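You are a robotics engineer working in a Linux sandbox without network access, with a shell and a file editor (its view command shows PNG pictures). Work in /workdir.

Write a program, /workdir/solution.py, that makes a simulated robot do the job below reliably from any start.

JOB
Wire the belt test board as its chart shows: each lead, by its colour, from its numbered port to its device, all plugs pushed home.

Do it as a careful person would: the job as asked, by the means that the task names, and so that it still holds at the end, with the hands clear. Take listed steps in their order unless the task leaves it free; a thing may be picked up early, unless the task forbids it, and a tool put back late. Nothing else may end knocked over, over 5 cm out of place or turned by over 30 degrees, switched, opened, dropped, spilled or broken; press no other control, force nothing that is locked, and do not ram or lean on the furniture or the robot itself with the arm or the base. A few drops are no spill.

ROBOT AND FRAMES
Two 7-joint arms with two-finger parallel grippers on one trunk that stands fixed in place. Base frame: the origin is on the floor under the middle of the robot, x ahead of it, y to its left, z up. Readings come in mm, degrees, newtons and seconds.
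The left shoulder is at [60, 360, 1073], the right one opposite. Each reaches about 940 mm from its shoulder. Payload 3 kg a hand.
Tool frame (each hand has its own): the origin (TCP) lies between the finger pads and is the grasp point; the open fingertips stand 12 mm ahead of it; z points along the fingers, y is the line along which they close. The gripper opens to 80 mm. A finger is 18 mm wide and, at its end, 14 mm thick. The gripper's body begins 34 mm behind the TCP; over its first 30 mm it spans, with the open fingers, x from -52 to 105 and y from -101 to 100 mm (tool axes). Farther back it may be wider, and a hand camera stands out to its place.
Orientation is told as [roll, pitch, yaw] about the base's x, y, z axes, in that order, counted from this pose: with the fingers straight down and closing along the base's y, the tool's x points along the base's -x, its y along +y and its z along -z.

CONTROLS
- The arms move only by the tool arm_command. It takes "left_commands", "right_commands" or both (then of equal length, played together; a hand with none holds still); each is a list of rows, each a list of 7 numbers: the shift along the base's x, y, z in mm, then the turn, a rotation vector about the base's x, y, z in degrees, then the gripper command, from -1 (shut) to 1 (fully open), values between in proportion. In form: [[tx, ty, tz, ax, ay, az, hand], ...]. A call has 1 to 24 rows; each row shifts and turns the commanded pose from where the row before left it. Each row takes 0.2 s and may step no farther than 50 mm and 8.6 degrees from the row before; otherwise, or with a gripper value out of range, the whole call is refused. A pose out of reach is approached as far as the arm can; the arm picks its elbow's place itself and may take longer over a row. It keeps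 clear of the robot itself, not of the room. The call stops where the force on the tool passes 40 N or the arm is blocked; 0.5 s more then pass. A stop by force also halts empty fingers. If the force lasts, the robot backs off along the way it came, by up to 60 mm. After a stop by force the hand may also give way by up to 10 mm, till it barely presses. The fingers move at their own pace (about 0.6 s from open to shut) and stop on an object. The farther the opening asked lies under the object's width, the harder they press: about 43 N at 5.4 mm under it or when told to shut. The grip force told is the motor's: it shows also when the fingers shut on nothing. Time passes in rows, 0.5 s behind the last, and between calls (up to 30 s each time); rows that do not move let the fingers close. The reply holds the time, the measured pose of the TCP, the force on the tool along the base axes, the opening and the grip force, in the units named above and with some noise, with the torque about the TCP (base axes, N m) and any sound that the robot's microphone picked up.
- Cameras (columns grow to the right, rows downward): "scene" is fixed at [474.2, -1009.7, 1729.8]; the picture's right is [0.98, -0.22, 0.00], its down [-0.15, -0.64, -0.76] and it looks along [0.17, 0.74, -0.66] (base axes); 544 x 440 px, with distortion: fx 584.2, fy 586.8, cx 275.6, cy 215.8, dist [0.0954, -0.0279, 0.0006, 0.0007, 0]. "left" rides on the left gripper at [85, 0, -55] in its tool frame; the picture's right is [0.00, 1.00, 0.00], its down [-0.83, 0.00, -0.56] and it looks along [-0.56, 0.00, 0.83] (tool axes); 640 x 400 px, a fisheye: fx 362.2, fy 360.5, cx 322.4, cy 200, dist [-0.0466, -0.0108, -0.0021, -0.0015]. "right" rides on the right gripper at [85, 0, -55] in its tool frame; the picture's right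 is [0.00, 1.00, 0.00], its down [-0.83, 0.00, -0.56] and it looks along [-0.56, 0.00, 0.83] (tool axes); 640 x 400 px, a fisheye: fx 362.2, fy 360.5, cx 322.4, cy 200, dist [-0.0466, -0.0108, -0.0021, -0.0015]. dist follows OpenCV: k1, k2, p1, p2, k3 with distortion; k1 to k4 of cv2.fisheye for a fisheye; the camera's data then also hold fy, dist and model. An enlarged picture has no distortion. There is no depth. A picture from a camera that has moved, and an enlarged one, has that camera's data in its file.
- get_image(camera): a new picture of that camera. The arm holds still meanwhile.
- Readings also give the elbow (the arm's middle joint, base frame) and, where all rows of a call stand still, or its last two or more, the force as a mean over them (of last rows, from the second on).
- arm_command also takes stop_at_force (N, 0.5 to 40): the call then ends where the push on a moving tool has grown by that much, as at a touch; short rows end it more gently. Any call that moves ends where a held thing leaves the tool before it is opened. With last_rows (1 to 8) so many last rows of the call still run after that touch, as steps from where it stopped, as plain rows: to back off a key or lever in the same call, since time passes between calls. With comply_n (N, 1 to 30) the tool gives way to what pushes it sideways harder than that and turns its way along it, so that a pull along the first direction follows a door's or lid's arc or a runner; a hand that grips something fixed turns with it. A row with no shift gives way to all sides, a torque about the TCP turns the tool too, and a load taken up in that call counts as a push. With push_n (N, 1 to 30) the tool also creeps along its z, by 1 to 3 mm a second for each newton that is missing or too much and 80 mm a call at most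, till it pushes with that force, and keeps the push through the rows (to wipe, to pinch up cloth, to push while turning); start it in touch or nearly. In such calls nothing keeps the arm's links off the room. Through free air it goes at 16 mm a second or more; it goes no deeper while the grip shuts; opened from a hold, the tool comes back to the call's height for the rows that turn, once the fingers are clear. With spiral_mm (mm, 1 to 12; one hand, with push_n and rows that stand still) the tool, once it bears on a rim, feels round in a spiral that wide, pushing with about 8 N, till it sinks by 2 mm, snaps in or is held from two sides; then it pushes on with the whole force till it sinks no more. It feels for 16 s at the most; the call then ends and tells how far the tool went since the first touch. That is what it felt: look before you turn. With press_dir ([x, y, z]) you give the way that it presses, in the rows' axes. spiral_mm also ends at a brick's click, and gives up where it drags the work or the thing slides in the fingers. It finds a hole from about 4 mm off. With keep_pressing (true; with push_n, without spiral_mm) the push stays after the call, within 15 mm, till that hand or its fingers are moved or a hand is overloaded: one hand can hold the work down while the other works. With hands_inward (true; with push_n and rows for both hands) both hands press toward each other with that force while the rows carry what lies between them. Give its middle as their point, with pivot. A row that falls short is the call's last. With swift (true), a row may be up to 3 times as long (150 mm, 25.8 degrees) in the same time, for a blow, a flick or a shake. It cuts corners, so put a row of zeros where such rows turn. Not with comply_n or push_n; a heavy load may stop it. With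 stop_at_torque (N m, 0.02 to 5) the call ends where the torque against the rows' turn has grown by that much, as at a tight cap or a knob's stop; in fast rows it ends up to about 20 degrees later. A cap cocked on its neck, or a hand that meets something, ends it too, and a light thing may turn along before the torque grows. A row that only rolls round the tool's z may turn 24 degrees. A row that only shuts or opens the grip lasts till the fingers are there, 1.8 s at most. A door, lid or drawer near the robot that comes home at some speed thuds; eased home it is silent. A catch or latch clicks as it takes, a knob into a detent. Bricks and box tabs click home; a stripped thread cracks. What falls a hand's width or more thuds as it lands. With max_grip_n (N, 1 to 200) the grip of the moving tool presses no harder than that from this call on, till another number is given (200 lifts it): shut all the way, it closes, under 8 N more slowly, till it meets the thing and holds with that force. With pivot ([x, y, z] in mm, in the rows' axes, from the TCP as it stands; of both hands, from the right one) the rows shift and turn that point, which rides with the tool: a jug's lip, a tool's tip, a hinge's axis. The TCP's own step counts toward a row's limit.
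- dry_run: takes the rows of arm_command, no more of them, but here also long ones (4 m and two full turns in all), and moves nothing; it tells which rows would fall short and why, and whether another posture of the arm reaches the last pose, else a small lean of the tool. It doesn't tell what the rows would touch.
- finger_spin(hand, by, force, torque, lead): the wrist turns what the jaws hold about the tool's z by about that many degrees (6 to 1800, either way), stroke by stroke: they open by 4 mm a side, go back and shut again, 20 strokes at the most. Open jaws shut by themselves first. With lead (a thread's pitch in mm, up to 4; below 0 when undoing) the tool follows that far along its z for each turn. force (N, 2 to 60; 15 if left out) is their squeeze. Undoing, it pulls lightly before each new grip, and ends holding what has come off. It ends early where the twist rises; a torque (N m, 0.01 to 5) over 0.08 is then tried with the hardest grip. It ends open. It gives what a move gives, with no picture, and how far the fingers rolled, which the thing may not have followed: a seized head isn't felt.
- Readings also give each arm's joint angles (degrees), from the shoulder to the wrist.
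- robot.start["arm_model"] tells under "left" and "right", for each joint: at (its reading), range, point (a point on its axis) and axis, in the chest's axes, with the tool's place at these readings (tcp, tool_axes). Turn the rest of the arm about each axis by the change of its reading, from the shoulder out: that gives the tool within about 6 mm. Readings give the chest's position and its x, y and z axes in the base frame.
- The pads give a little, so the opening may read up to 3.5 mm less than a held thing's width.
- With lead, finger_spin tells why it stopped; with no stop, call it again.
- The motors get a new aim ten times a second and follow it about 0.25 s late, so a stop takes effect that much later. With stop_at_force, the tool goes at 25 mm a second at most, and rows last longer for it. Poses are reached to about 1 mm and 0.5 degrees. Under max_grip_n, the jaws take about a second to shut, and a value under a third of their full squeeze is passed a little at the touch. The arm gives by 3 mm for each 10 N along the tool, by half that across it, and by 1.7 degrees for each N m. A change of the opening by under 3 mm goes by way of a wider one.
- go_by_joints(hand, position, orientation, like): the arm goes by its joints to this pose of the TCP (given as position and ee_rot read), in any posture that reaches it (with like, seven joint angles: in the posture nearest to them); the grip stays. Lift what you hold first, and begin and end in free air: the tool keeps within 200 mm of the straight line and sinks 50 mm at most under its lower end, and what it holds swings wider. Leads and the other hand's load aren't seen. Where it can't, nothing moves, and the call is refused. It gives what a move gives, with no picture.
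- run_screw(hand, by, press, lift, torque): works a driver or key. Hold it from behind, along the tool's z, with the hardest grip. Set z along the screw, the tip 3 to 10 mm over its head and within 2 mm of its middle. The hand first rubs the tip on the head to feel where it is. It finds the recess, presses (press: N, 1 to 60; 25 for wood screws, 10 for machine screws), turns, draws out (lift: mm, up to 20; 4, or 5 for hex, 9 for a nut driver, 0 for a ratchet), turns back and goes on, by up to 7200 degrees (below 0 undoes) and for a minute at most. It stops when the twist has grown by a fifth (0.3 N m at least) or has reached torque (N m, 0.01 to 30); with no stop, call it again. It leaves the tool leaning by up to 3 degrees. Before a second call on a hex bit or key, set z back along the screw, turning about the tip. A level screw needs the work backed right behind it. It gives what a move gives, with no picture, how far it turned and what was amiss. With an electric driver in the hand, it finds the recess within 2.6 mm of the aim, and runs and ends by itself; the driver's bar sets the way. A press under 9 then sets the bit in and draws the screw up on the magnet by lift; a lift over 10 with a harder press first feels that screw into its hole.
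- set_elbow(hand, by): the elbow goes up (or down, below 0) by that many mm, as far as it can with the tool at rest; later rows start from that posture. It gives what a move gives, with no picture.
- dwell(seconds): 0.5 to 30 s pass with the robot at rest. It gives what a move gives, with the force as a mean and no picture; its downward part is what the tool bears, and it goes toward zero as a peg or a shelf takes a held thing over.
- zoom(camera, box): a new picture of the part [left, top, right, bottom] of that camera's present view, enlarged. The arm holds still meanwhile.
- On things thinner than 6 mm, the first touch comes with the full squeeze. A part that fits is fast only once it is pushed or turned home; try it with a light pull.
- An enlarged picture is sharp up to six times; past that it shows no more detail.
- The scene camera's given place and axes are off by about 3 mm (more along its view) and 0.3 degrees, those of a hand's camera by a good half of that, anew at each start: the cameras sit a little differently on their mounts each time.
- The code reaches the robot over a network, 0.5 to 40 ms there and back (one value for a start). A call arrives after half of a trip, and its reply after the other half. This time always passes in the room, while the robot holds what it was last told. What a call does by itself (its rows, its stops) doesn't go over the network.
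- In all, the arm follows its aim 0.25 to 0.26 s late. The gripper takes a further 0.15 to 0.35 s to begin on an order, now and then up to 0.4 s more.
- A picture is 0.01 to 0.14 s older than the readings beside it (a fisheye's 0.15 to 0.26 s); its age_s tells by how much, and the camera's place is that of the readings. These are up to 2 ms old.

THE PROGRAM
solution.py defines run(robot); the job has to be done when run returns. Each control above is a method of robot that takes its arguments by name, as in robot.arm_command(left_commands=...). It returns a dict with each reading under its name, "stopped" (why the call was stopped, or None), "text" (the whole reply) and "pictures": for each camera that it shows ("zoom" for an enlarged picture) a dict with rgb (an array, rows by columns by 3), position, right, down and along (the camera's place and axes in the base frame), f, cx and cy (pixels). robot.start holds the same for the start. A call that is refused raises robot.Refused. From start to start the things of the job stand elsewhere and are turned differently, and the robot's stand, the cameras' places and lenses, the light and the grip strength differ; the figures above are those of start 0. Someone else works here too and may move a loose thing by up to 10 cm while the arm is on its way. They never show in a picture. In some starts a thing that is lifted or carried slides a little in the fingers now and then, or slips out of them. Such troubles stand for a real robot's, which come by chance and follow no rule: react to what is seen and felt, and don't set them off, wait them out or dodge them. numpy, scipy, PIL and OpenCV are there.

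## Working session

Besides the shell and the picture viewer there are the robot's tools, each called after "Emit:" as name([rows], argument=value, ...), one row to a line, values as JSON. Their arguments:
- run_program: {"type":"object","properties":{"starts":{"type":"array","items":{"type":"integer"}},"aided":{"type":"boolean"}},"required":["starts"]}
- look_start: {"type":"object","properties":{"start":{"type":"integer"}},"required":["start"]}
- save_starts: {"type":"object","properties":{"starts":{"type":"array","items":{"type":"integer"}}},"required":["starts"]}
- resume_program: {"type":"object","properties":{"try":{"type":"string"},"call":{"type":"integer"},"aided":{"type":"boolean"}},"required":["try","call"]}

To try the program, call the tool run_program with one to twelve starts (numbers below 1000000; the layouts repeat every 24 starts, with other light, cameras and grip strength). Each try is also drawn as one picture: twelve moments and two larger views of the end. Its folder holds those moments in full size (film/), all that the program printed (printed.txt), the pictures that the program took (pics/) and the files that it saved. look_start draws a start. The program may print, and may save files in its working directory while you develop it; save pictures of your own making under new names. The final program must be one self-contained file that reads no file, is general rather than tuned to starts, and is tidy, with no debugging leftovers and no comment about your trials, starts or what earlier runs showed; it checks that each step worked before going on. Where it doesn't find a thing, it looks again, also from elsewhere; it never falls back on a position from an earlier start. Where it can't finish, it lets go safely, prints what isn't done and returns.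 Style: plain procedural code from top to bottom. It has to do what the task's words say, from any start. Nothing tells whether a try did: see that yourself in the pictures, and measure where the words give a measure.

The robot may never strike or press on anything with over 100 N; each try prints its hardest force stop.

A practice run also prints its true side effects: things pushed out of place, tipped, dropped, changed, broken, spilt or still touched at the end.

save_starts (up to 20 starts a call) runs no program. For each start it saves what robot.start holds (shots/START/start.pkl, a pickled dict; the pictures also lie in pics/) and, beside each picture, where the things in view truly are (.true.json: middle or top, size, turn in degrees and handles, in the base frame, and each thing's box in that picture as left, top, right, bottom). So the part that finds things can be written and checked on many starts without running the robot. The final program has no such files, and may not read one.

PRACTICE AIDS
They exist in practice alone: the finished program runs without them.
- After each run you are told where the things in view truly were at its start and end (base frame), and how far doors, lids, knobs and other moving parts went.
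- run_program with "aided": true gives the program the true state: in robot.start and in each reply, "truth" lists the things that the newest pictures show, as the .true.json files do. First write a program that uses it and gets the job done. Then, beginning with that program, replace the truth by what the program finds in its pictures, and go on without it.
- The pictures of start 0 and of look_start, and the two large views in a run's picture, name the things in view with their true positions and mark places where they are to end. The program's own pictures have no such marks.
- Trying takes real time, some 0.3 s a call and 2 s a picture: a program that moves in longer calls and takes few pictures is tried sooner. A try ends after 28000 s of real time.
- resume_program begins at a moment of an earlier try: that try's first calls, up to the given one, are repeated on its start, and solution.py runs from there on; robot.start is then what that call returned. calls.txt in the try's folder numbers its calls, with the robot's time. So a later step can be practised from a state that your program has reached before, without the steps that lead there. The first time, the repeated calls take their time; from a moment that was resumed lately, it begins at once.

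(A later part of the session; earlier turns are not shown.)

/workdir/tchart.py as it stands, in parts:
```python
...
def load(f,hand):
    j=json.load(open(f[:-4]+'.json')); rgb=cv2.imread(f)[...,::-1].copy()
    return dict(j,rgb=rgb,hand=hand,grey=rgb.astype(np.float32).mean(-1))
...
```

```bash
cd /workdir && cat L.sh; cat dbg.py; cat t9.py; cat tl.py; cat pl.py; ls runs | tail -30
```

```text
#!/bin/bash
# L.sh run start [a b]
python3 /workdir/lg.py /workdir/runs/$1_start$2 $3 $4 | sed -E 's/;fit \[[^]]*\]//g; s/;push \[[^]]*\] \[[^]]*\] S/;P/g; s/;low [0-9.-]+ //g; s/; the commanded pose is now th[a-z ]*//g; s/ ;~[a-z-]+ c[0-9.]+//; s/ ;gap 1[34]\.[0-9]//; s/ +[01]\.[0-9]+ ;P True/ P/; s/ n[0-9]+ / /; s/ direct//; s/ b8 at/ at/; s/;spot \(\(\[([-0-9]+)\., ([-0-9]+)\., 14\.\]\), \(([-0-9]+)\.0\)\)/>\1,\2,\3/' | cut -c1-${W:-260}
"""Development only: logging and plan pictures."""
import numpy as np, cv2, pickle, time, sys
N=[0]; T0=time.time(); TRUTH={}; K=[0]; SEAT=[]
COL={'orange':(0,120,255),'yellow':(0,255,255),'green':(0,220,0),'blue':(255,110,0),'purple':(255,0,190)}
class Spy:
    def __init__(s,r): s._r=r; s.start=r.start; s.Refused=r.Refused; s.n=0
    def __getattr__(s,name):
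        f=getattr(s._r,name)
        def g(**kw):
            out=f(**kw); s.n+=1
            if out.get('stopped') and 'stop_at_force' not in kw and 'push_n' not in kw:
                h='left' if 'left_commands' in kw else 'right'
                DEBUG('STOP n%d'%s.n,out['stopped'][8:110],out[h+'_position'],out[h+'_ee_rot'])
            elif out.get('stopped') and 'push_n' not in kw and 'has grown' not in out['stopped'] and 'touch' not in out['stopped'] or out.get('stopped') and '40' in out['stopped']:
                DEBUG('HARD n%d'%s.n,out['stopped'][:150])
            if name in('get_image','zoom') and out.get('truth'):
                t=out['truth']; t=t.get('things',t) if isinstance(t,dict) else t
                if isinstance(t,dict): t=[x for v in t.values() for x in (v.get('things',[]) if isinstance(v,dict) else v)]
                for x in t:
                    if 'plug' in x['name'] and x['centre'][2]>780 and x['centre'][0]>755: TRUTH[(x['name'].split()[0],round(x['centre'][1]/20))]=(N[0],x['centre'],x['tilt'])
            return out
        return g
def px(p): return (int(round((600-p[1]))),int(round((30-p[0]))))
def draw(job,masks,plugs,g,spot=None):
    import sol as S
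    im=np.zeros((300,1200,3),np.float32)
    for c,m in masks.items(): im[31:31+m.shape[0]]+=m[::-1,::-1,None]*np.array(COL[c])*(.8 if len(job.plugged[c])<2 else .45)
    im=im.clip(0,255).astype(np.uint8)
    cv2.line(im,(0,30),(1200,30),(90,90,90)); cv2.line(im,(0,287),(1200,287),(60,60,60))
    for s in job.sockets: cv2.circle(im,px((0,s.y)),4,(150,150,150))
    for c,ys in job.plugged.items():
        for y in ys: cv2.rectangle(im,px((0,y+7)),px((-36,y-7)),COL[c],2)
    for p in plugs:
        cv2.line(im,px(p.place),px(p.place+25*S.heading(p.yaw)),(255,255,255),2)
        cv2.putText(im,'%d%s'%(p.score*100,'L' if p.side>0 else 'R'),px(p.place+[8,-8,0]),0,.33,(200,200,200))
    t='none'
    if g is not None:
        for sd in (1,-1):
            q=S.spread(g.place,g.yaw,np.array([-9,9,9,-9.]),sd*(g.width/2+np.array([0,0,15.5,15.5])))
            cv2.polylines(im,[np.array([px(a) for a in q])],True,(0,0,255),1)
        q=S.spread(g.place,g.yaw,np.array([-13,13,13,-13.]),np.array([-105,-105,105,105.]))
        cv2.polylines(im,[np.array([px(a) for a in q])],True,(0,0,130),1)
        e=g.errand
        t='%s %s>%s %s c%.1f yaw %d s%d w%d b%d at %d,%d'%(g.hand[0].upper(),g.plug.colour,e.kind if e.kind!='wire' else round(e.socket),'direct' if g.direct else 'relay' if e.kind=='wire' else '-',g.cost,g.yaw,g.plug.side,g.width,g.back,g.place[0],g.place[1])
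    if spot:
        cv2.arrowedLine(im,px(spot[0]-30*S.heading(spot[1])),px(spot[0]+25*S.heading(spot[1])),(255,255,0),1); t+=' spot %d,%d,%d'%(spot[0][0],spot[0][1],spot[1])
    cv2.putText(im,'%d %s'%(N[0],t),(85,16),0,.6,(255,255,255))
    return im,t
def DEBUG(*a,plan=None,held=None,truth=None,short=None):
    a=list(a)
    if short:
        if short['stopped']: return
        a+=[short['t'],short['left_position'],short['right_position']]+[l for l in short['text'].split('\n') if not l.startswith(('left_','right_','chest','right joints','left joints','t:'))]
    if truth:
        job,c,y=truth; yy=job.origin[1]+y
        hit=[v for (cc,_),v in TRUTH.items() if cc==c and abs(v[1][1]-yy)<12]
        hit=max(hit,key=lambda v:v[0]) if hit else None
        if a[0]=='seated':
            if a[3]>.8 and (not hit or hit[1][0]==770 and hit[0]==N[0]): return
        a+=['true',hit]
    if plan:
        job,masks,plugs,g=plan
        if a[0]=='plan': N[0]+=1
        im,t=draw(job,masks,plugs,g); cv2.imwrite('%s%02d.png'%(a[0],N[0]),im)
        pickle.dump(({k:v for k,v in vars(job).items() if k not in('robot',)}|{'reading':{k:v for k,v in job.reading.items() if k!='pictures'}},{c:(m*255).astype(np.uint8) for c,m in masks.items()}),open('%s%02d.pkl'%(a[0],N[0]),'wb'))
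        a+=[N[0],'t=%.0f'%job.reading['t'],'real %.0f'%(time.time()-T0),'n%d'%getattr(job.robot,'n',0),t]
    if held:
        pic,pixels,depth=held; im=pic.rgb[...,::-1].copy(); K[0]+=1
        for p in pixels[np.abs(depth)<.25]: cv2.circle(im,(int(p[0]),int(p[1])),1,(255,255,255),-1)
        cv2.imwrite('fit%02d_%02d.png'%(N[0],K[0]),im[::-1,::-1][:,100:540])
    with open('log.txt','a') as f: print(*a,file=f)
    if a[0]=='end': print(*a,'turns',N[0])
import sys,pickle,numpy as np,cv2,time
sys.path.insert(0,'/workdir'); import sol as S, dbg
from types import SimpleNamespace as R
S.DEBUG=lambda *a,**k: None
ims=[]
for f in sys.argv[1:]:
    st,m=pickle.load(open('runs/'+f+'.pkl','rb')); job=S.new_job(R(start=None)); vars(job).update(st)
    masks={c:v.astype('f')/255 for c,v in m.items()}; t=time.time()
    plugs=[p for c in S.COLOURS for p in S.loose_plugs(job,masks,c)]
    c,g=S.next_step(job,masks,plugs); spot=None; x=''
    if g:
        if g.errand.kind=='pull': p,y=S.pull_target(masks,plugs,g); x=('pull',p.round(),round(y))
        elif g.errand.kind=='shift': t_=S.shift_target(job,masks,plugs,g); spot=(t_.spot,g.plug.yaw+t_.yaw-g.yaw); x=(t_.place.round(),round(t_.cost,1))
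        elif not job.plugged[c]: tp=S.tow_plan(job,masks,plugs,c,g.plug.side,g.hand,g.errand.socket); spot=(tp.spot,60*np.sign(tp.spot[1]-g.errand.socket)); x=('tow',round(tp.cost,1),tp.overhanging,tp.outside)
        elif not g.direct: spot=S.relay_spot(job,masks,plugs,g,np.array([-50,job.plugged[c][0],0.]))
    im,tx=dbg.draw(job,masks,plugs,g,spot); print(f[4:],round(job.origin[1]),c[0] if c else c,tx,*x,'%.1fs'%(time.time()-t))
    ims.append(cv2.resize(im[:,80:],None,fx=.55,fy=.55,interpolation=cv2.INTER_AREA))
while len(ims)%3: ims.append(ims[0]*0)
cv2.imwrite('v/a.png',np.vstack([np.hstack(ims[i:i+3]) for i in range(0,len(ims),3)]))
import sys,glob,re,pickle,numpy as np
sys.path.insert(0,'/workdir'); import sol as S
for run in sys.argv[1:]:
    rows=[]; rel=[]
    for d in sorted(glob.glob(f'runs/{run}_start*')):
        n=0; pend=None
        for l in open(d+'/log.txt'):
            w=l.split()
            if l.startswith('plan'):
                n=int(w[1])
                if pend:
                    st,m=pickle.load(open(f'{d}/plan{n:02d}.pkl','rb')); masks={c:v.astype('f')/255 for c,v in m.items()}
                    if len(st['plugged'][pend[1]])==1:
                        p=S.find_plugs(masks,pend[1],1)
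                        if pend[0]=='tow':
                            sock=st['plugged'][pend[1]][0]; sd=np.sign(pend[2]-sock)
                            rows.append((pend[1][0]+pend[3],d.split('start')[1],n,*( (p[0].place[0],sd*(p[0].place[1]-pend[2]),sd*p[0].yaw) if p else (np.nan,)*3)))
                        else: rel.append((pend[1][0],d.split('start')[1],n,*((p[0].place[0]-pend[2][0],p[0].place[1]-pend[2][1],S.wrap(p[0].yaw-pend[2][3])) if p else (np.nan,)*3),pend[2][3]))
                    pend=None
                g=re.search(r' ([LR]) (\w+)>',l)
                if g: col=g.group(2); kind=''
            if l.startswith('anew'): col=w[1]; kind='a'
            if l.startswith('tow'): pend=['tow',col,float(w[1]),kind]
            if l.startswith('outside'): pend[3]+='o'
            if l.startswith('spot (') : pend=['spot',col,[float(v) for v in re.findall(r'-?\d+\.\d*',l.replace('float64',''))]]
    print(run,'tows',len(rows))
    for k in sorted({r[0] for r in rows}):
        print(' ',k,' '.join('off' if np.isnan(r[3]) else '%d,%d,%d'%r[3:] for r in rows if r[0]==k))
    a=np.array([r[3:] for r in rows if len(r[0])==1]); print('  off',np.isnan(a[:,0]).sum(),'of',len(a),'mean',np.nanmean(a,0).round(),'sd',np.nanstd(a,0).round())
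    for k in sorted({(r[0],r[-1]>0) for r in rel}):
        print('  relay',k,' '.join('off' if np.isnan(r[3]) else '%d,%d,%d'%r[3:6] for r in rel if (r[0],r[-1]>0)==k))
import sys,glob,cv2,numpy as np,os
d=sys.argv[1]; ks=[]
for a in sys.argv[2].split(','):
    a=a.split('-'); ks+=range(int(a[0]),int(a[-1])+1)
ims=[]
for k in ks:
    f=f'{d}/closer{k:02d}.png'
    if not os.path.exists(f) or len(sys.argv)<4: f=f'{d}/plan{k:02d}.png'
    if os.path.exists(f): ims.append(cv2.copyMakeBorder(cv2.resize(cv2.imread(f)[:,80:],None,fx=.55,fy=.55,interpolation=cv2.INTER_AREA),0,0,0,2,cv2.BORDER_CONSTANT,value=(90,90,90)))
while len(ims)%3: ims.append(ims[0]*0)
cv2.imwrite(os.environ.get('O','v/a.png'),np.vstack([np.hstack(ims[i:i+3]) for i in range(0,len(ims),3)]))
021_start12
021_start13
021_start2
021_start4
021_start5
021_start7
022_start5
023_start0
024_start0
024_start10
024_start13
024_start18
024_start2
024_start3
024_start4
024_start5
024_start7
024_start8
025_start24
025_start25
025_start26
025_start29
025_start30
025_start33
025_start35
025_start36
025_start38
025_start39
025_start40
025_start42
```

```bash
cd /workdir && W=260 ./L.sh 025 35 | cut -c1-260 | tail -70
```

```text
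1 t=61 R green>pull - c0.5 yaw 4 s1 w14 b245 at -143,-495 ;gap 3.4
2 t=97 R blue>pull - c0.3 yaw -4 s-1 w14 b235 at -42,-410 ;HARD n69 stopped in row 10 (right hand): the force on the tool passed its limit at 40 N (the readings are from after the stop); the commanded pose is  ;gap 3.4
3 t=138 R purple>-255 c1.4 yaw -77 s1 w36 at -142,-7 ;tow 85 0.0 False P N N ;anew purple ;tow 125 1.2 True ;outside [-314. -236. 130.] [ -56. -255. 60.]  0.99 ;P True
6 t=307 R purple>-84 c0.0 yaw 79 s-1 w23 at -159,103 P
7 t=348 L orange>0 c0.0 yaw -103 s1 w23 at -208,200 ;tow 340 0.0 False P
8 t=408 L orange>-345 relay c0.0 yaw 80 s-1 w23 at -159,345 >-172,-176,-75
9 t=450 R orange>-345 c0.0 yaw -84 s1 w23 at -176,-169 P
10 t=496 R blue>-42 c0.4 yaw 100 s-1 w28 at -20,-485 ;low 14.9
11 t=521 R blue>-42 c4.0 yaw 114 s-1 w36 at -21,-486 ;gap 21.7
12 t=554 L yellow>shift - c3.2 yaw -80 s1 w19 b128 at -55,397 ;STOP n298 in row 14 (left hand): the arm was blocked[727.0, 346.0, 857.1] [-0.5, -9.7, -79.8] ;~none
13 t=570 R blue>shift - c0.9 yaw 95 s-1 w14 b38 at -19,-513 ;low 13.1
14 t=594 L yellow>shift - c5.0 yaw -54 s1 w34 b92 at -60,362 ;gap 3.1 ;shift [-146. 293. 14.] [-115. 339. 14.] 1.0
15 t=629 L yellow>84 c2.3 yaw -47 s1 w52 at -91,243 ;tow 414 0.1 False P
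16 t=696 L yellow>-175 relay c0.0 yaw 73 s-1 w23 at -139,422 >-160,192,90
17 t=734 R yellow>-175 c0.0 yaw 69 s-1 w23 at -160,189 P
18 t=784 R green>42 c0.0 yaw 93 s-1 w23 at -200,-444 ;tow -338 0.7 False P
19 t=845 R green>335 relay c0.0 yaw -80 s1 w23 at -162,-315 >-160,272,75
20 t=884 L green>335 c0.0 yaw 89 s-1 w23 at -158,255 P
21 t=924 R blue>shift - c2.0 yaw 72 s-1 w19 b74 at -17,-549 ;gap 3.4 ;shift [ -90. -482. 14.] [ -78. -561. 14.] 1.0
22 t=958 R blue>-42 c0.0 yaw 109 s-1 w23 at -96,-501 ;tow -382 0.0 True ;outside [-314. -585. 130.] [ -99. -492. 60.] P
23 t=1041 R blue>210 relay c0.0 yaw -82 s1 w23 at -152,-418 >-160,272,75
24 t=1083 R blue>210 relay c4.4 yaw 127 s-1 w52 b4 at -168,247 ;~none
25 t=1101 R blue>210 relay c8.4 yaw 128 s-1 w52 b4 at -169,246 ;~none N N ;anew blue ;tow -342 1.9 False P N ;end 1197.0
```

```bash
cd /workdir && python3 pl.py runs/025_start35 1-4,9-13,22-27 && O=v/b.png python3 pl.py runs/025_start36 1-21 && W=260 ./L.sh 025 36
```

```text
1 t=65 R green>pull - c0.6 yaw -2 s1 w14 b235 at -241,-439 ;gap 3.9
2 t=102 R blue>pull - c0.5 yaw 30 s-1 w14 b235 at -14,-482 ;gap 3.7
3 t=138 R purple>-255 c1.4 yaw -43 s1 w36 at -91,-42 ;tow 85 0.0 False P
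4 t=200 R purple>-84 c0.0 yaw 82 s-1 w23 at -175,96 P
5 t=241 L orange>0 c0.0 yaw -106 s1 w23 at -178,281 ;tow 340 0.0 False P
6 t=302 L orange>-345 relay c0.0 yaw 82 s-1 w23 at -173,351 >-160,-176,-75
7 t=343 R orange>-345 c0.0 yaw -79 s1 w23 at -163,-169 P
8 t=386 R green>42 c0.0 yaw 90 s-1 w23 at -204,-443 ;tow -328 0.7 False P N N ;anew green ;tow 382 2.0 False  0.98 ;P True
11 t=530 L green>335 c0.0 yaw 72 s-1 w23 at -167,349 P
12 t=573 R blue>-42 c0.0 yaw 92 s-1 w23 at -86,-510 ;tow -382 0.0 False P ;unwind right [-102.0, -36.0, 124.9, 96.3, 32.8, 67.7, 13.5] [22.9, 23.8, 11.6, 97.9, -3.7, 61.2, 35.7] N N ;anew blue ;tow -342 1.8 False  0.98 ;P True
15 t=719 R blue>210 relay c0.4 yaw -49 s1 w28 at -130,-356 >-136,192,75
16 t=755 L blue>210 c0.0 yaw 83 s-1 w23 at -139,183 P N N N N
21 t=834 L yellow>84 c14.0 yaw 23 s1 w70 b12 at -87,213 ;tow 414 0.1 False ;STOP n465 in row 13 (left hand): the held thing left the tool[632.2, 146.7, 965.5] [-0.5, -19.9, 24.2] ;carry False stopped in row 13 (left hand): the held thing left the tool0.0 [ 0.3
```

View /workdir/v/a.png

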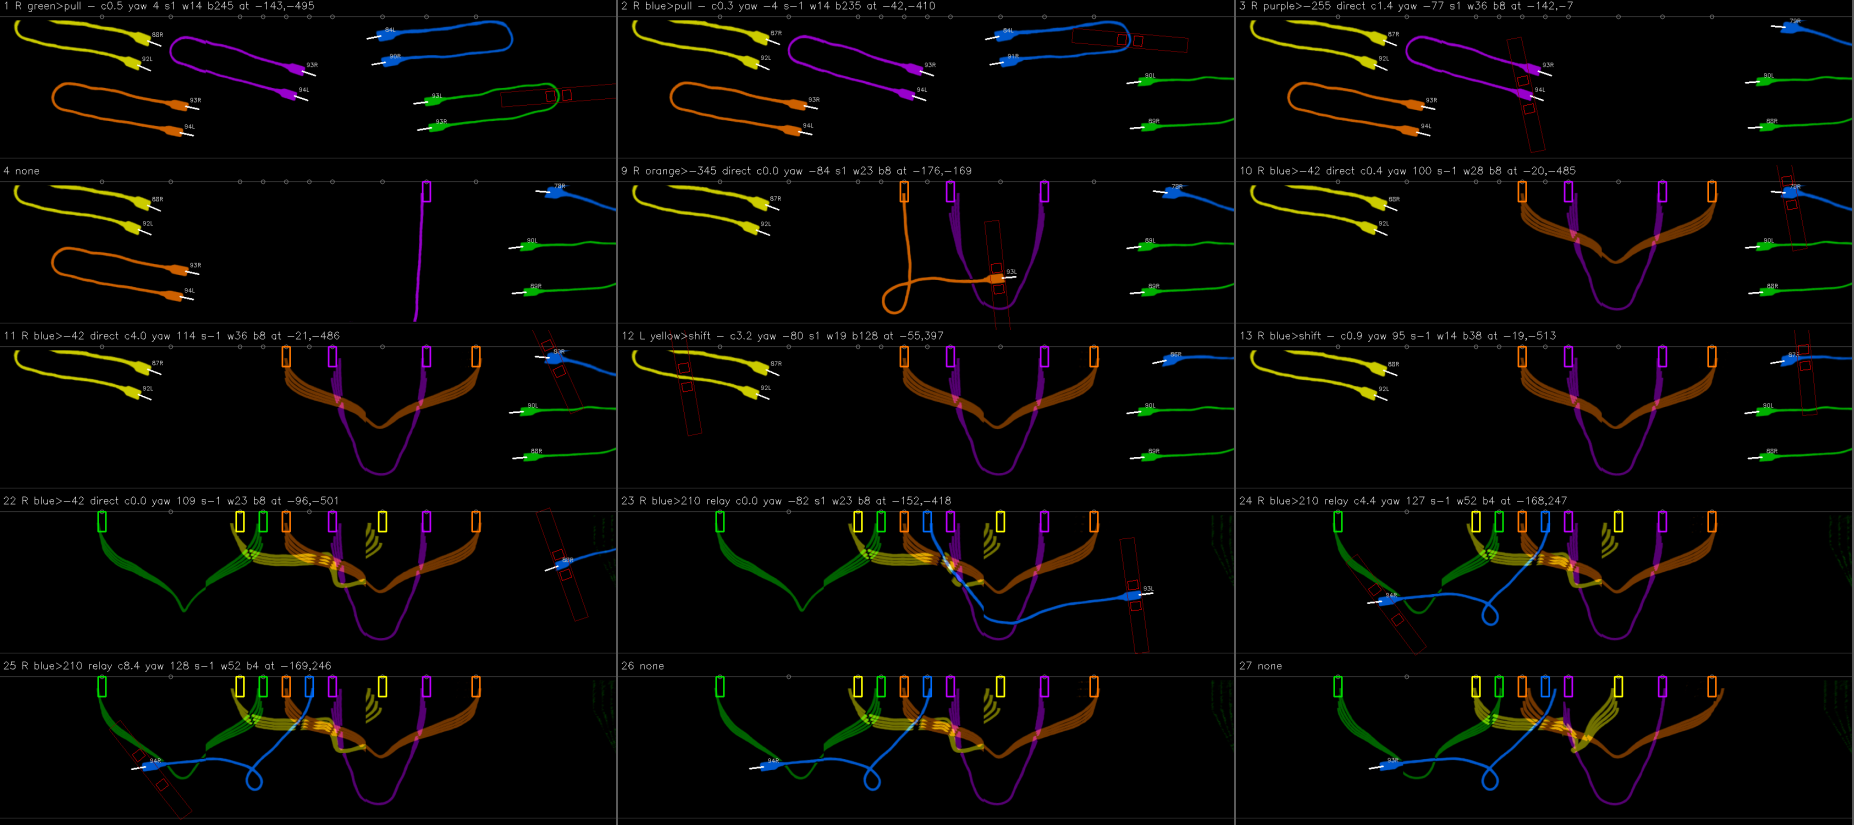

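View /workdir/v/b.png

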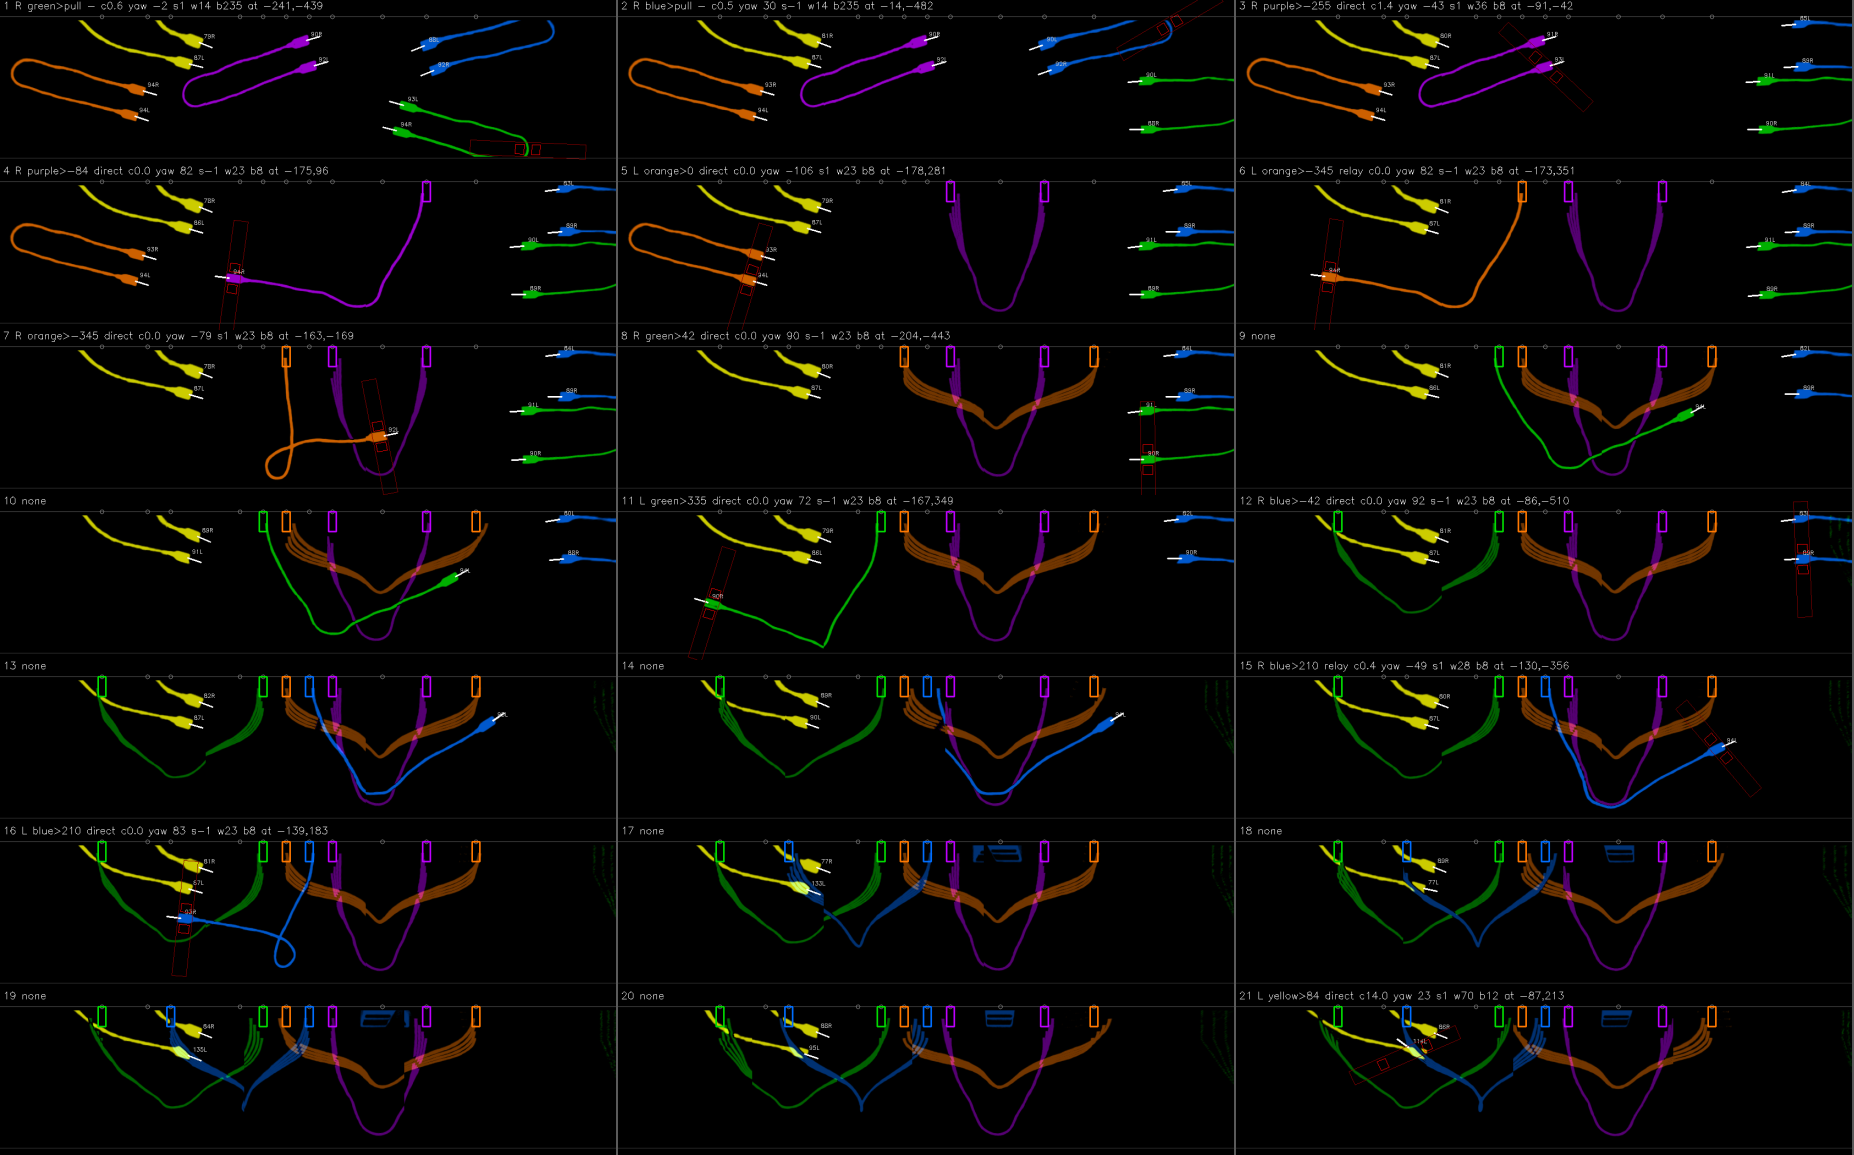

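```bash
cd /workdir && cat lay.py | head -40; ls shots | head -30; ls v | head -50
```

```text
import pickle,json,numpy as np,glob
for s in range(24):
    th={}
    for c in ['scene','left','right']:
        for t in json.load(open(f'shots/{s}/pics/000_{c}.true.json'))['things']:
            th[(t['name'],tuple(t['centre']))]=t
    d=pickle.load(open(f'shots/{s}/start.pkl','rb'))
    print(s,set(n for n,_ in th if 'plug' not in n and 'lead' not in n), d['left_position'],d['right_position'],d['chest position'])
    print('   ',' '.join(f"{n[0]}({c[0]:.0f},{c[1]:.0f},{c[2]:.0f},{t['yaw']:.0f},{t['tilt']})" for (n,c),t in sorted(th.items()) if 'plug' in n))
0
1
10
11
12
13
14
15
16
17
18
19
2
20
21
22
23
3
4
5
6
7
8
9
a.png
b.png
c.png
log.txt
scene0.png
scene1.png
scene2.png
scene3.png
```

```bash
cd /workdir && cat > lay2.py <<'EOF'
import pickle,json,numpy as np,glob
Y0={18:100,5:50,10:50,2:-50,6:-50,7:-50,11:-50,16:-50,23:-50}
for s in range(24):
    th={}
    for c in ['scene','left','right']:
        for t in json.load(open(f'shots/{s}/pics/000_{c}.true.json'))['things']:
            th[(t['name'],tuple(t['centre']))]=t
    y0=Y0.get(s,0)
    print(s,' '.join(f"{n[0]}({c[0]-785:.0f},{c[1]-y0:.0f},{t['yaw']:.0f})" for (n,c),t in sorted(th.items()) if 'plug' in n))
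EOF
python3 lay2.py; python3 - <<'EOF'
import cv2,numpy as np
ims=[cv2.imread(f'/workdir/shots/{s}/pics/000_scene.png') for s in (12,14,15,17,19,20,21,22,23)]
cv2.imwrite('/workdir/v/a.png',np.vstack([np.hstack(ims[i:i+3]) for i in range(0,9,3)]))
EOF
```

```text
0 b(-102,-196,153) b(-60,-217,152) g(-212,-178,-23) g(-168,-196,-23) o(-199,242,-12) o(-153,231,167) p(-180,-53,-152) p(-138,-30,-152) y(-102,208,-1) y(-54,207,178)
1 b(-106,-243,-146) b(-66,-217,-149) g(-226,-183,19) g(-178,-187,-4) o(-107,97,0) o(-59,96,180) p(-144,-44,-14) p(-98,-56,165) y(-98,225,35) y(-59,252,-146)
2 b(-109,-199,165) b(-63,-211,164) g(-202,-204,0) g(-155,-211,-8) o(-176,203,1) o(-128,203,0) p(-200,-33,0) p(-153,-33,179) y(-87,180,-22) y(-43,162,157)
3 b(-78,-183,146) b(-53,-232,154) g(-215,-258,-167) g(-166,-257,-170) o(-207,223,-9) o(-160,215,170) p(-213,-52,-146) p(-174,-24,-143) y(-94,128,9) y(-47,135,-172)
4 b(-112,-250,175) b(-64,-251,175) g(-209,-253,15) g(-167,-248,15) o(-212,184,-9) o(-165,176,170) p(-136,-53,18) p(-90,-39,-163) y(-94,206,-37) y(-56,177,142)
5 b(-89,-185,172) b(-42,-192,171) g(-206,-225,-18) g(-160,-240,-18) o(-101,131,174) o(-54,126,174) p(-150,-72,17) p(-104,-59,-164) y(-111,209,19) y(-62,223,-96)
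6 b(-101,-241,-163) b(-56,-226,-163) g(-193,-237,26) g(-145,-235,3) o(-208,209,3) o(-160,211,-178) p(-107,-58,12) p(-61,-48,-169) y(-97,240,-6) y(-50,234,173)
7 b(-97,-228,166) b(-54,-242,-19) g(-199,-232,-3) g(-150,-201,8) o(-102,120,2) o(-54,122,-178) p(-171,-105,23) p(-127,-86,-158) y(-93,198,53) y(-47,208,-168)
8 b(-117,-256,-165) b(-70,-243,-166) g(-204,-188,18) g(-156,-180,10) o(-96,102,177) o(-49,99,176) p(-84,-62,-12) p(-38,-72,168) y(-107,207,-10) y(-79,209,-19)
9 b(-95,-217,171) b(-48,-225,170) g(-209,-211,-16) g(-163,-225,-16) o(-135,289,-7) o(-87,283,172) p(-160,-4,-33) p(-120,-30,146) y(-111,174,7) y(-64,180,-173)
10 b(-95,-236,-155) b(-52,-216,25) g(-216,-219,40) g(-170,-205,17) o(-222,204,5) o(-174,208,-176) p(-207,36,-11) p(-161,26,168) y(-116,259,156) y(-72,240,157)
11 b(-84,-181,-170) b(-37,-172,-170) g(-203,-264,32) g(-156,-257,10) o(-210,194,-11) o(-164,184,168) p(-146,-16,-17) p(-100,-30,162) y(-89,268,-22) y(-44,250,158)
12 b(-99,-267,-160) b(-54,-250,-161) g(-208,-201,122) g(-162,-214,-14) o(-182,273,-15) o(-136,260,163) p(-91,-51,17) p(-45,-37,-164) y(-87,176,164) y(-49,158,159)
13 b(-108,-225,-179) b(-60,-223,-180) g(-207,-177,-12) g(-161,-188,-13) o(-193,243,20) o(-148,258,-162) p(-123,0,-29) p(-81,-23,150) y(-103,157,-1) y(-56,156,179)
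14 b(-88,-277,-151) b(-46,-254,-152) g(-197,-242,27) g(-152,-226,20) o(-200,239,0) o(-152,238,178) p(-179,-50,15) p(-133,-38,-166) y(-105,97,4) y(-58,99,-177)
15 b(-109,-219,-173) b(-62,-213,-174) g(-213,-177,-8) g(-166,-186,-11) o(-134,286,-5) o(-87,281,173) p(-180,-107,-151) p(-138,-83,-151) y(-85,117,-17) y(-40,103,162)
16 b(-100,-199,-164) b(-54,-185,-164) g(-209,-195,-20) g(-164,-211,-20) o(-188,245,-150) o(-150,270,-151) p(-92,-1,20) p(-47,15,-160) y(-108,204,-162) y(-63,221,-160)
17 b(-108,-239,-157) b(-64,-220,-158) g(-217,-192,31) g(-169,-186,8) o(-88,150,-33) o(-48,123,146) p(-212,-71,-5) p(-165,-76,174) y(-86,272,-34) y(-47,244,145)
18 b(-106,-178,172) b(-58,-184,171) g(-89,-282,169) g(-42,-291,169) o(-203,266,-5) o(-156,261,174) p(-210,-47,-35) p(-171,-75,144) y(-111,233,3) y(-64,235,-178)
19 b(-99,-224,-164) b(-54,-211,-165) g(-201,-199,-17) g(-156,-214,-18) o(-104,120,2) o(-56,121,-179) p(-166,-92,10) p(-119,-84,-171) y(-88,227,39) y(-50,257,-143)
20 b(-134,-175,-13) b(-92,-191,-20) g(-225,-192,171) g(-178,-210,-166) o(-220,202,4) o(-172,205,-177) p(-188,-109,18) p(-142,-95,-163) y(-90,182,17) y(-44,196,-164)
21 b(-108,-193,-15) b(-61,-206,-14) g(-83,-116,170) g(-36,-124,-9) o(-212,235,6) o(-164,240,-175) p(-133,-52,14) p(-86,-41,-167) y(-100,131,-14) y(-54,119,166)
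22 b(-88,-224,166) b(-41,-235,165) g(-207,-194,-13) g(-160,-206,-13) o(-204,231,-33) o(-164,204,146) p(-222,-2,3) p(-174,0,-178) y(-91,109,28) y(-50,131,-152)
23 b(-115,-222,168) b(-68,-232,167) g(-213,-237,161) g(-166,-249,-14) o(-196,268,1) o(-149,268,180) p(-121,-16,0) p(-74,-16,180) y(-107,238,-20) y(-63,222,159)
```

View /workdir/v/a.png

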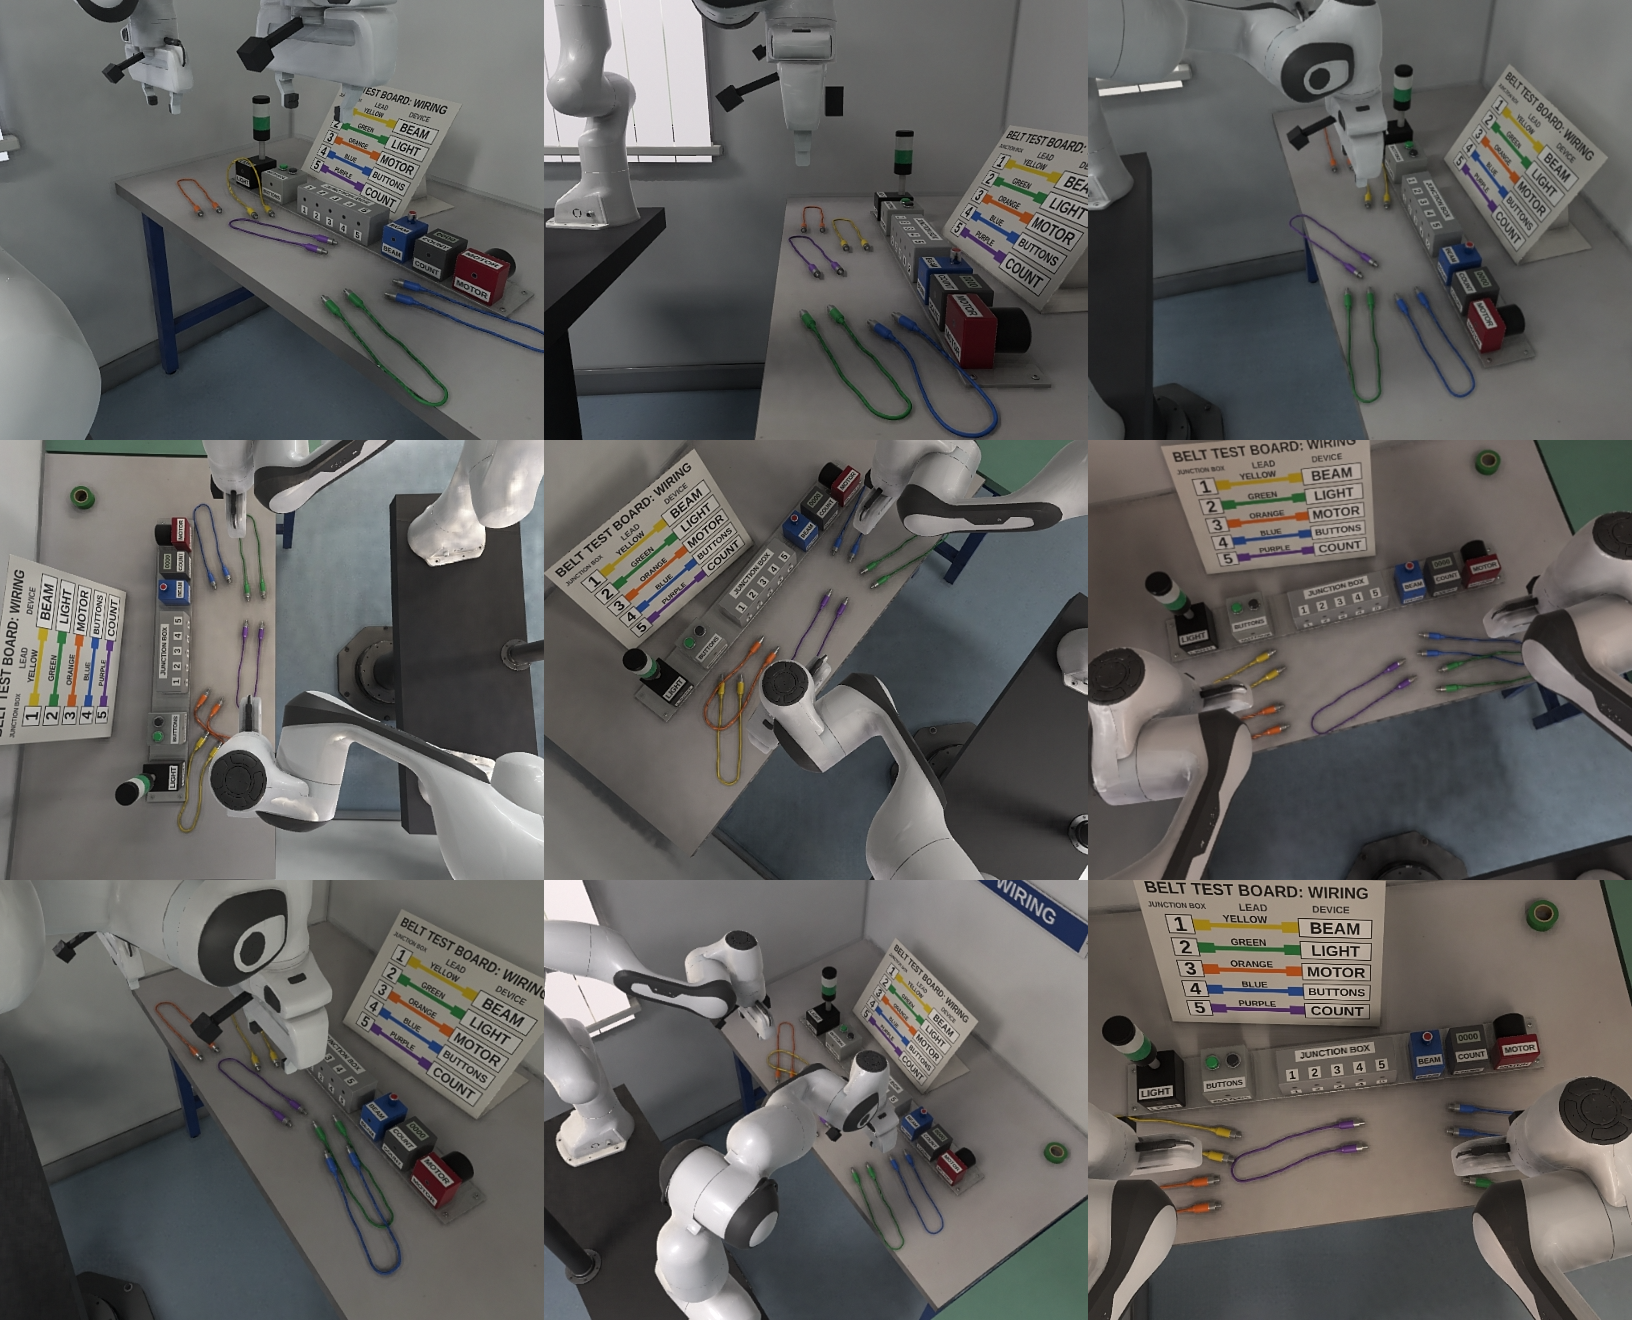

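```bash
cd /workdir && ./build.sh && python3 tl.py 024 025; diff src_v4/f_handle.py src/f_handle.py | head -120; cat ex/tow1.py; cat tr.py; ls ex
```

```text
024 tows 48
  b -146,9,74 -151,10,71 -177,20,79 -160,15,77 -154,25,73 -143,12,74 -143,21,85 -163,-5,77
  g -145,25,76 -159,-15,79 -161,-5,79 -139,-8,71 -133,37,90 -154,-4,80 -188,-21,84
  ga -158,-4,77
  o -172,27,82 -207,12,89 -131,8,74 -162,25,82 -126,40,79 -170,-21,90 -176,2,84 off -137,-30,42 -165,8,79
  oa -209,-38,87
  p -191,30,90 -167,-17,101 -156,-58,41 -173,7,77 -139,4,90 -227,36,93 off -153,41,76 -177,18,85 -146,-34,47
  pa -144,30,82
  y -122,7,68 -186,35,85 -150,20,79 -146,34,76 -135,23,71 -147,21,76 -154,6,63 -152,49,84 -154,35,79 -165,25,82
  off 2 of 45 mean [-159.   11.   78.] sd [21. 23. 12.]
  relay ('b', True) 3,-8,17 0,5,26 5,0,15 5,-5,14 4,0,10 -1,-15,20 2,0,20
  relay ('g', True) -3,3,12 3,-1,14 4,-4,15 3,1,10 2,-4,14 -1,1,12
  relay ('o', False) -1,0,-6 -3,15,-15 2,1,-2 -1,3,-4 5,5,-20 0,-9,-15
  relay ('o', True) -1,9,-15 2,2,-2 11,26,-28 24,35,-34
  relay ('p', False) 0,0,-7
  relay ('y', False) 2,4,-28 -4,2,-6 -1,2,-13
  relay ('y', True) -3,2,-12 1,4,-9 1,5,-22 -2,1,-9 0,3,-9
025 tows 77
  b -143,0,71 -155,4,80 -140,20,76 -150,16,73 -129,37,76 -80,-6,55 -153,4,77 -156,12,71 -147,15,79
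  ba -79,17,61 -127,22,64
  bo -142,40,68 -151,44,82 -140,38,69
  g -133,-34,71 -144,-39,69 -149,-18,71 -140,0,76 -97,-23,71 -161,-14,80 -119,-21,63 -134,-26,66 -92,2,66 -140,12,66
  ga -150,-7,76 -165,-24,73 -154,-6,74
  go -169,8,85
  o -157,31,80 -148,2,81 off off off -179,5,82 -157,13,80 -172,19,82 off -171,19,82 -140,32,74 -129,18,74
  oao -174,47,81 -236,-45,90 -159,28,71 -102,-2,73
  p -135,34,79 -89,-20,44 -185,-23,93 -152,38,76 -150,49,85 -142,-41,47 off -174,18,82 off off -152,7,71 -184,27,69
  pao -157,-12,79 -165,-14,60 -199,42,90
  y -150,0,71 -157,17,77 -163,-12,64 off -172,14,76 -94,-30,-113 -137,16,73 -126,23,69 -163,-18,66 off off
  ya -150,-15,55 -107,-14,92 -105,5,108
  yao -103,11,64 -67,-51,47 off -154,20,77
  off 10 of 54 mean [-145.    4.   69.] sd [24. 22. 29.]
  relay ('b', True) -2,3,9 0,2,26 2,-4,22 2,-33,8 3,4,12 4,-19,20 -1,-2,4 -3,-16,22 -2,0,9 0,0,28 0,0,4 -2,2,6 0,6,17
  relay ('g', True) 1,0,17 -1,-6,12 4,-4,14 3,3,14 1,-2,12 1,-8,14 -1,3,14 1,2,-32
  relay ('o', False) -1,-3,-6 4,0,-18 -3,-1,-9 -1,-1,-4 -3,-1,-6 -2,1,-4 -1,17,-10
  relay ('o', True) 6,17,-31
  relay ('p', False) 2,-4,-14
  relay ('y', False) -1,3,-21 -5,2,-7 0,-12,2
  relay ('y', True) -1,6,-14 0,5,-9 0,1,-27 2,4,-20 0,6,-19 1,2,-19 2,5,-20
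84c84
< def haul(job, hand, waypoints, step=25.0, rest=0):
---
> def haul(job, hand, waypoints, step=25.0, **options):
87c87
<     arrived = move(job, hand, waypoints, step=step, rest=rest)
---
>     arrived = move(job, hand, waypoints, step=step, **options)
104,109c104
< def ready_pose(job, hand, socket):
<     """Where and how the hand waits with a plug for that socket."""
<     return np.array([-68.0, socket, CARRY_Z]), 0.0, LEAN, socket_roll(job, hand, socket)
< 
< 
< def tow(job, hand, colour, plan, socket, overhanging=False):
---
> def tow(job, hand, colour, plan, socket):
112c107
<     A lead that hangs over the bench's edge is lifted outside of it, so that its plug doesn't catch there."""
---
>     A lead that hangs over an edge, or catches as it rises, is lifted in the open before the bench."""
115,122c110,121
<     DEBUG("tow", plan.spot[1], round(plan.cost, 1), overhanging)
<     if overhanging:
<         rise = [(np.array([-BENCH_DEPTH, now[1], z]), 0.0, lean) for z, lean in ((150, LEAN), (TOW_Z + 45, TOW_LEAN))]
<     else:
<         ways = [at_height(now - back * heading(yaw), HALF_LEAD) for back in (90, 45, 0)]
<         ways = [np.array([np.clip(way[0], -170, -110), *way[1:]]) for way in ways]
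<         way = next((way for way in ways if within_reach(job, hand, way, 0.6 * yaw, 2 * LEAN)), ways[-1])
<         rise = [(at_height(now, max(now[2], 60)), yaw, LEAN), (way, 0.6 * yaw, 2 * LEAN)]
---
>     DEBUG("tow", round(plan.spot[1]), round(plan.cost, 1), plan.overhanging)
>     ways = [at_height(now - back * heading(yaw), HALF_LEAD) for back in (90, 45, 0)]
>     ways = [np.array([np.clip(way[0], -170, -110), *way[1:]]) for way in ways]
>     way = next((way for way in ways if within_reach(job, hand, way, 0.6 * yaw, 2 * LEAN)), ways[-1])
>     top = (plan.top, 0.0, TOW_LEAN)
>     guarded = dict(step=16.0, rest=3, stop_at_force=SNAG_FORCE)
>     rise = [(at_height(now, max(now[2], 60)), yaw, LEAN)] + [(way, 0.6 * yaw, 2 * LEAN)] * (not plan.overhanging)
>     lifted = haul(job, hand, rise, step=20.0) and not plan.overhanging and haul(job, hand, [top], **guarded)
>     if not lifted and holds_plug(job, hand):
>         DEBUG("outside", plan.outside.round(), pose(job, hand)[0].round())
>         around = [(plan.outside, 0.0, LEAN), (at_height(plan.outside, TOW_Z + 45), 0.0, TOW_LEAN), top]
>         lifted = haul(job, hand, around, **guarded)
127,128c126
<     return (haul(job, hand, rise, step=20.0) and haul(job, hand, [(plan.top, 0.0, TOW_LEAN)], step=16.0, rest=4)
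<             and haul(job, hand, fall, step=20.0))
---
>     return lifted and haul(job, hand, fall, step=20.0)
154,155c152,154
<     """Drags the lead by the held cable into a lane at the side of the bench, first away from its front edge."""
<     hand = grasp.hand
---
>     """Drags the lead by the held cable into a lane at the side of the bench, first away from its front edge.
> 
>     The hand stays low, since a lifted lead twists and rolls its plugs aside."""
158,163c157,161
<     now = pose(job, hand)[0]
<     inward = np.clip(-150 - now[0], 0, None)
<     height = 38 + 0.6 * inward
<     haul(job, hand, [(at_height(now, height), grasp.yaw, LEAN), (at_height(now, height) + [inward, 0, 0], grasp.yaw, LEAN),
<                      (at_height(place, 38), yaw, LEAN)], step=18.0)
<     let_go(job, hand)
---
>     up = at_height(grasp.place, DRAG_Z)
>     inward = np.clip(min(PULL_LANES) - up[0], 0, None) * np.array([1.0, grasp.errand.side, 0])
>     haul(job, grasp.hand, [(up, grasp.yaw, LEAN), (up + inward, grasp.yaw, LEAN), (at_height(place, DRAG_Z), yaw, LEAN)],
>          step=15.0)
>     let_go(job, grasp.hand)
179c177
< def relay(job, masks, plugs, grasp):
---
> def relay(job, masks, plugs, grasp, anchor):
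182d179
<     anchor = np.array([-50.0, job.plugged[colour][0], 0.0]) if job.plugged[colour] else job.laid[-1][1]
252d248
<     overhanging = masks[colour][:3].max() > 0.5 and not any(plug.colour == colour for plug in plugs)
259c255
<     if not (haul(job, hand, [(drawn, 0.0, LEAN)], step=4.0) and tow(job, hand, colour, plan, socket, overhanging)
---
>     if not (haul(job, hand, [(drawn, 0.0, LEAN)], step=4.0) and tow(job, hand, colour, plan, socket)
NT=30
import json
def true_plugs(job, colour):
    out = job.robot.get_image(camera="scene"); t = out.get('truth')
    t = t.get('things', t) if isinstance(t, dict) else t
    if isinstance(t, dict): t = [x for v in t.values() for x in (v.get('things', []) if isinstance(v, dict) else v)]
    P = {}
    for x in t:
        if x['name'].startswith(colour): P[(x['name'], tuple(x['centre']))] = 1
    return [(n.split()[1], to_board(job, c).round().tolist()) for n, c in P]

def trials(job, masks, plugs, grasp, *a):
    hand, colour = grasp.hand, grasp.plug.colour
    rng = np.random.default_rng(int(abs(job.origin[1] * 1000 + grasp.place[0] * 77)))
    DEBUG("chirality", hand, grasp.plug.side, round(job.origin[1]))
    for n in range(NT):
        side = grasp.plug.side if rng.random() < 0.7 else -grasp.plug.side
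        centre = (-100 if hand == "right" else 100)
        S = float(rng.choice([300, 360, 420])); socket = centre - side * 170
        psi = -side * float(rng.choice([0, 35, 65])); lam = float(rng.choice([10, 30, 45])); k = float(rng.choice([0.6, 0.8, 1.0]))
        xb = float(rng.choice([-170, -130])); xm = float(rng.choice([-190, -140])); step = float(rng.choice([12, 22])); Z = float(rng.choice([500, 540]))
        def at(x, s, z, yaw): return np.array([x, socket + side * s, z]) + 60 * heading(yaw)
        while not within_reach(job, hand, at(-190, S + 45, Z + 10, psi), psi, lam) and abs(socket) < 420: socket += 20 * SIDE[hand]
        if abs(socket) >= 420: continue
        now, (y0, _, _) = pose(job, hand)
        ok = move(job, hand, [(at_height([min(now[0], -100), now[1]], 110), y0, LEAN), (at(-190, S + 20, Z, psi), psi, lam)], step=22.0, rest=3)
        top = (pose(job, hand)[0] - at(-190, S + 20, Z, psi)).round().tolist()
        b0 = true_plugs(job, colour) if n % 3 == 0 else None
        ok &= move(job, hand, [(at(xb, S - 20, 455, psi), psi, lam), (at(xm, 0.25 * S, 455 - k * (0.75 * S - 20), psi), psi * 0.8, (lam + LEAN) / 2),
                               (ready_place(socket), 0.0, LEAN), (np.array([-42.0, socket, 64]), 0.0, LEAN)], step=step, rest=4)
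        with open('trials.txt', 'a') as f:
            print(json.dumps(dict(n=n, ok=bool(ok), gap=gap(job, hand), hand=hand, chir=int(grasp.plug.side), side=int(side), socket=socket, S=S, psi=abs(psi), lam=lam, k=k, xb=xb, xm=xm, step=step, Z=Z, top=top, b0=b0, end=true_plugs(job, colour))), file=f)
        if gap(job, hand) < 8: break
    raise GiveUp("done")
bring = trials
import sys,glob,json,numpy as np
rows=[]
for f in sorted(glob.glob('runs/%s_start*/trials.txt'%sys.argv[1])):
    for l in open(f):
        r=json.loads(l); r['st']=f.split('start')[1].split('/')[0]
        P=[p for n,p in r['end'] if n=='plug']; A=np.array([-40,r['socket'],58])
        B=max(P,key=lambda p:np.linalg.norm(p-A)) if P else None
        r['B']=B if B is not None and np.linalg.norm(B-A)>30 else None
        rows.append(r)
for r in rows:
    if not r['ok'] or r['gap']<12: continue
    B=r['B']; s=r['side']
    r['span']=None if B is None else s*(B[1]-r['socket']); r['on']=B is not None and B[2]>0
good=[r for r in rows if 'on' in r]
print(len(rows),len(good),sum(r['on'] for r in good))
for r in good: r['nat']=r['side']==r['chir']
for key in sys.argv[2].split(','):
    for v in sorted({r[key] for r in good}):
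        g=[r for r in good if r[key]==v]; on=[r for r in g if r['on']]
        print(key,v,'n',len(g),'off',len(g)-len(on),'span-S %.0f+-%.0f'%(np.mean([r['span']-r['S'] for r in on]),np.std([r['span']-r['S'] for r in on])),'x %.0f+-%.0f'%(np.mean([r['B'][0] for r in on]),np.std([r['B'][0] for r in on])))
lift.py
lift2.py
tow1.py
```

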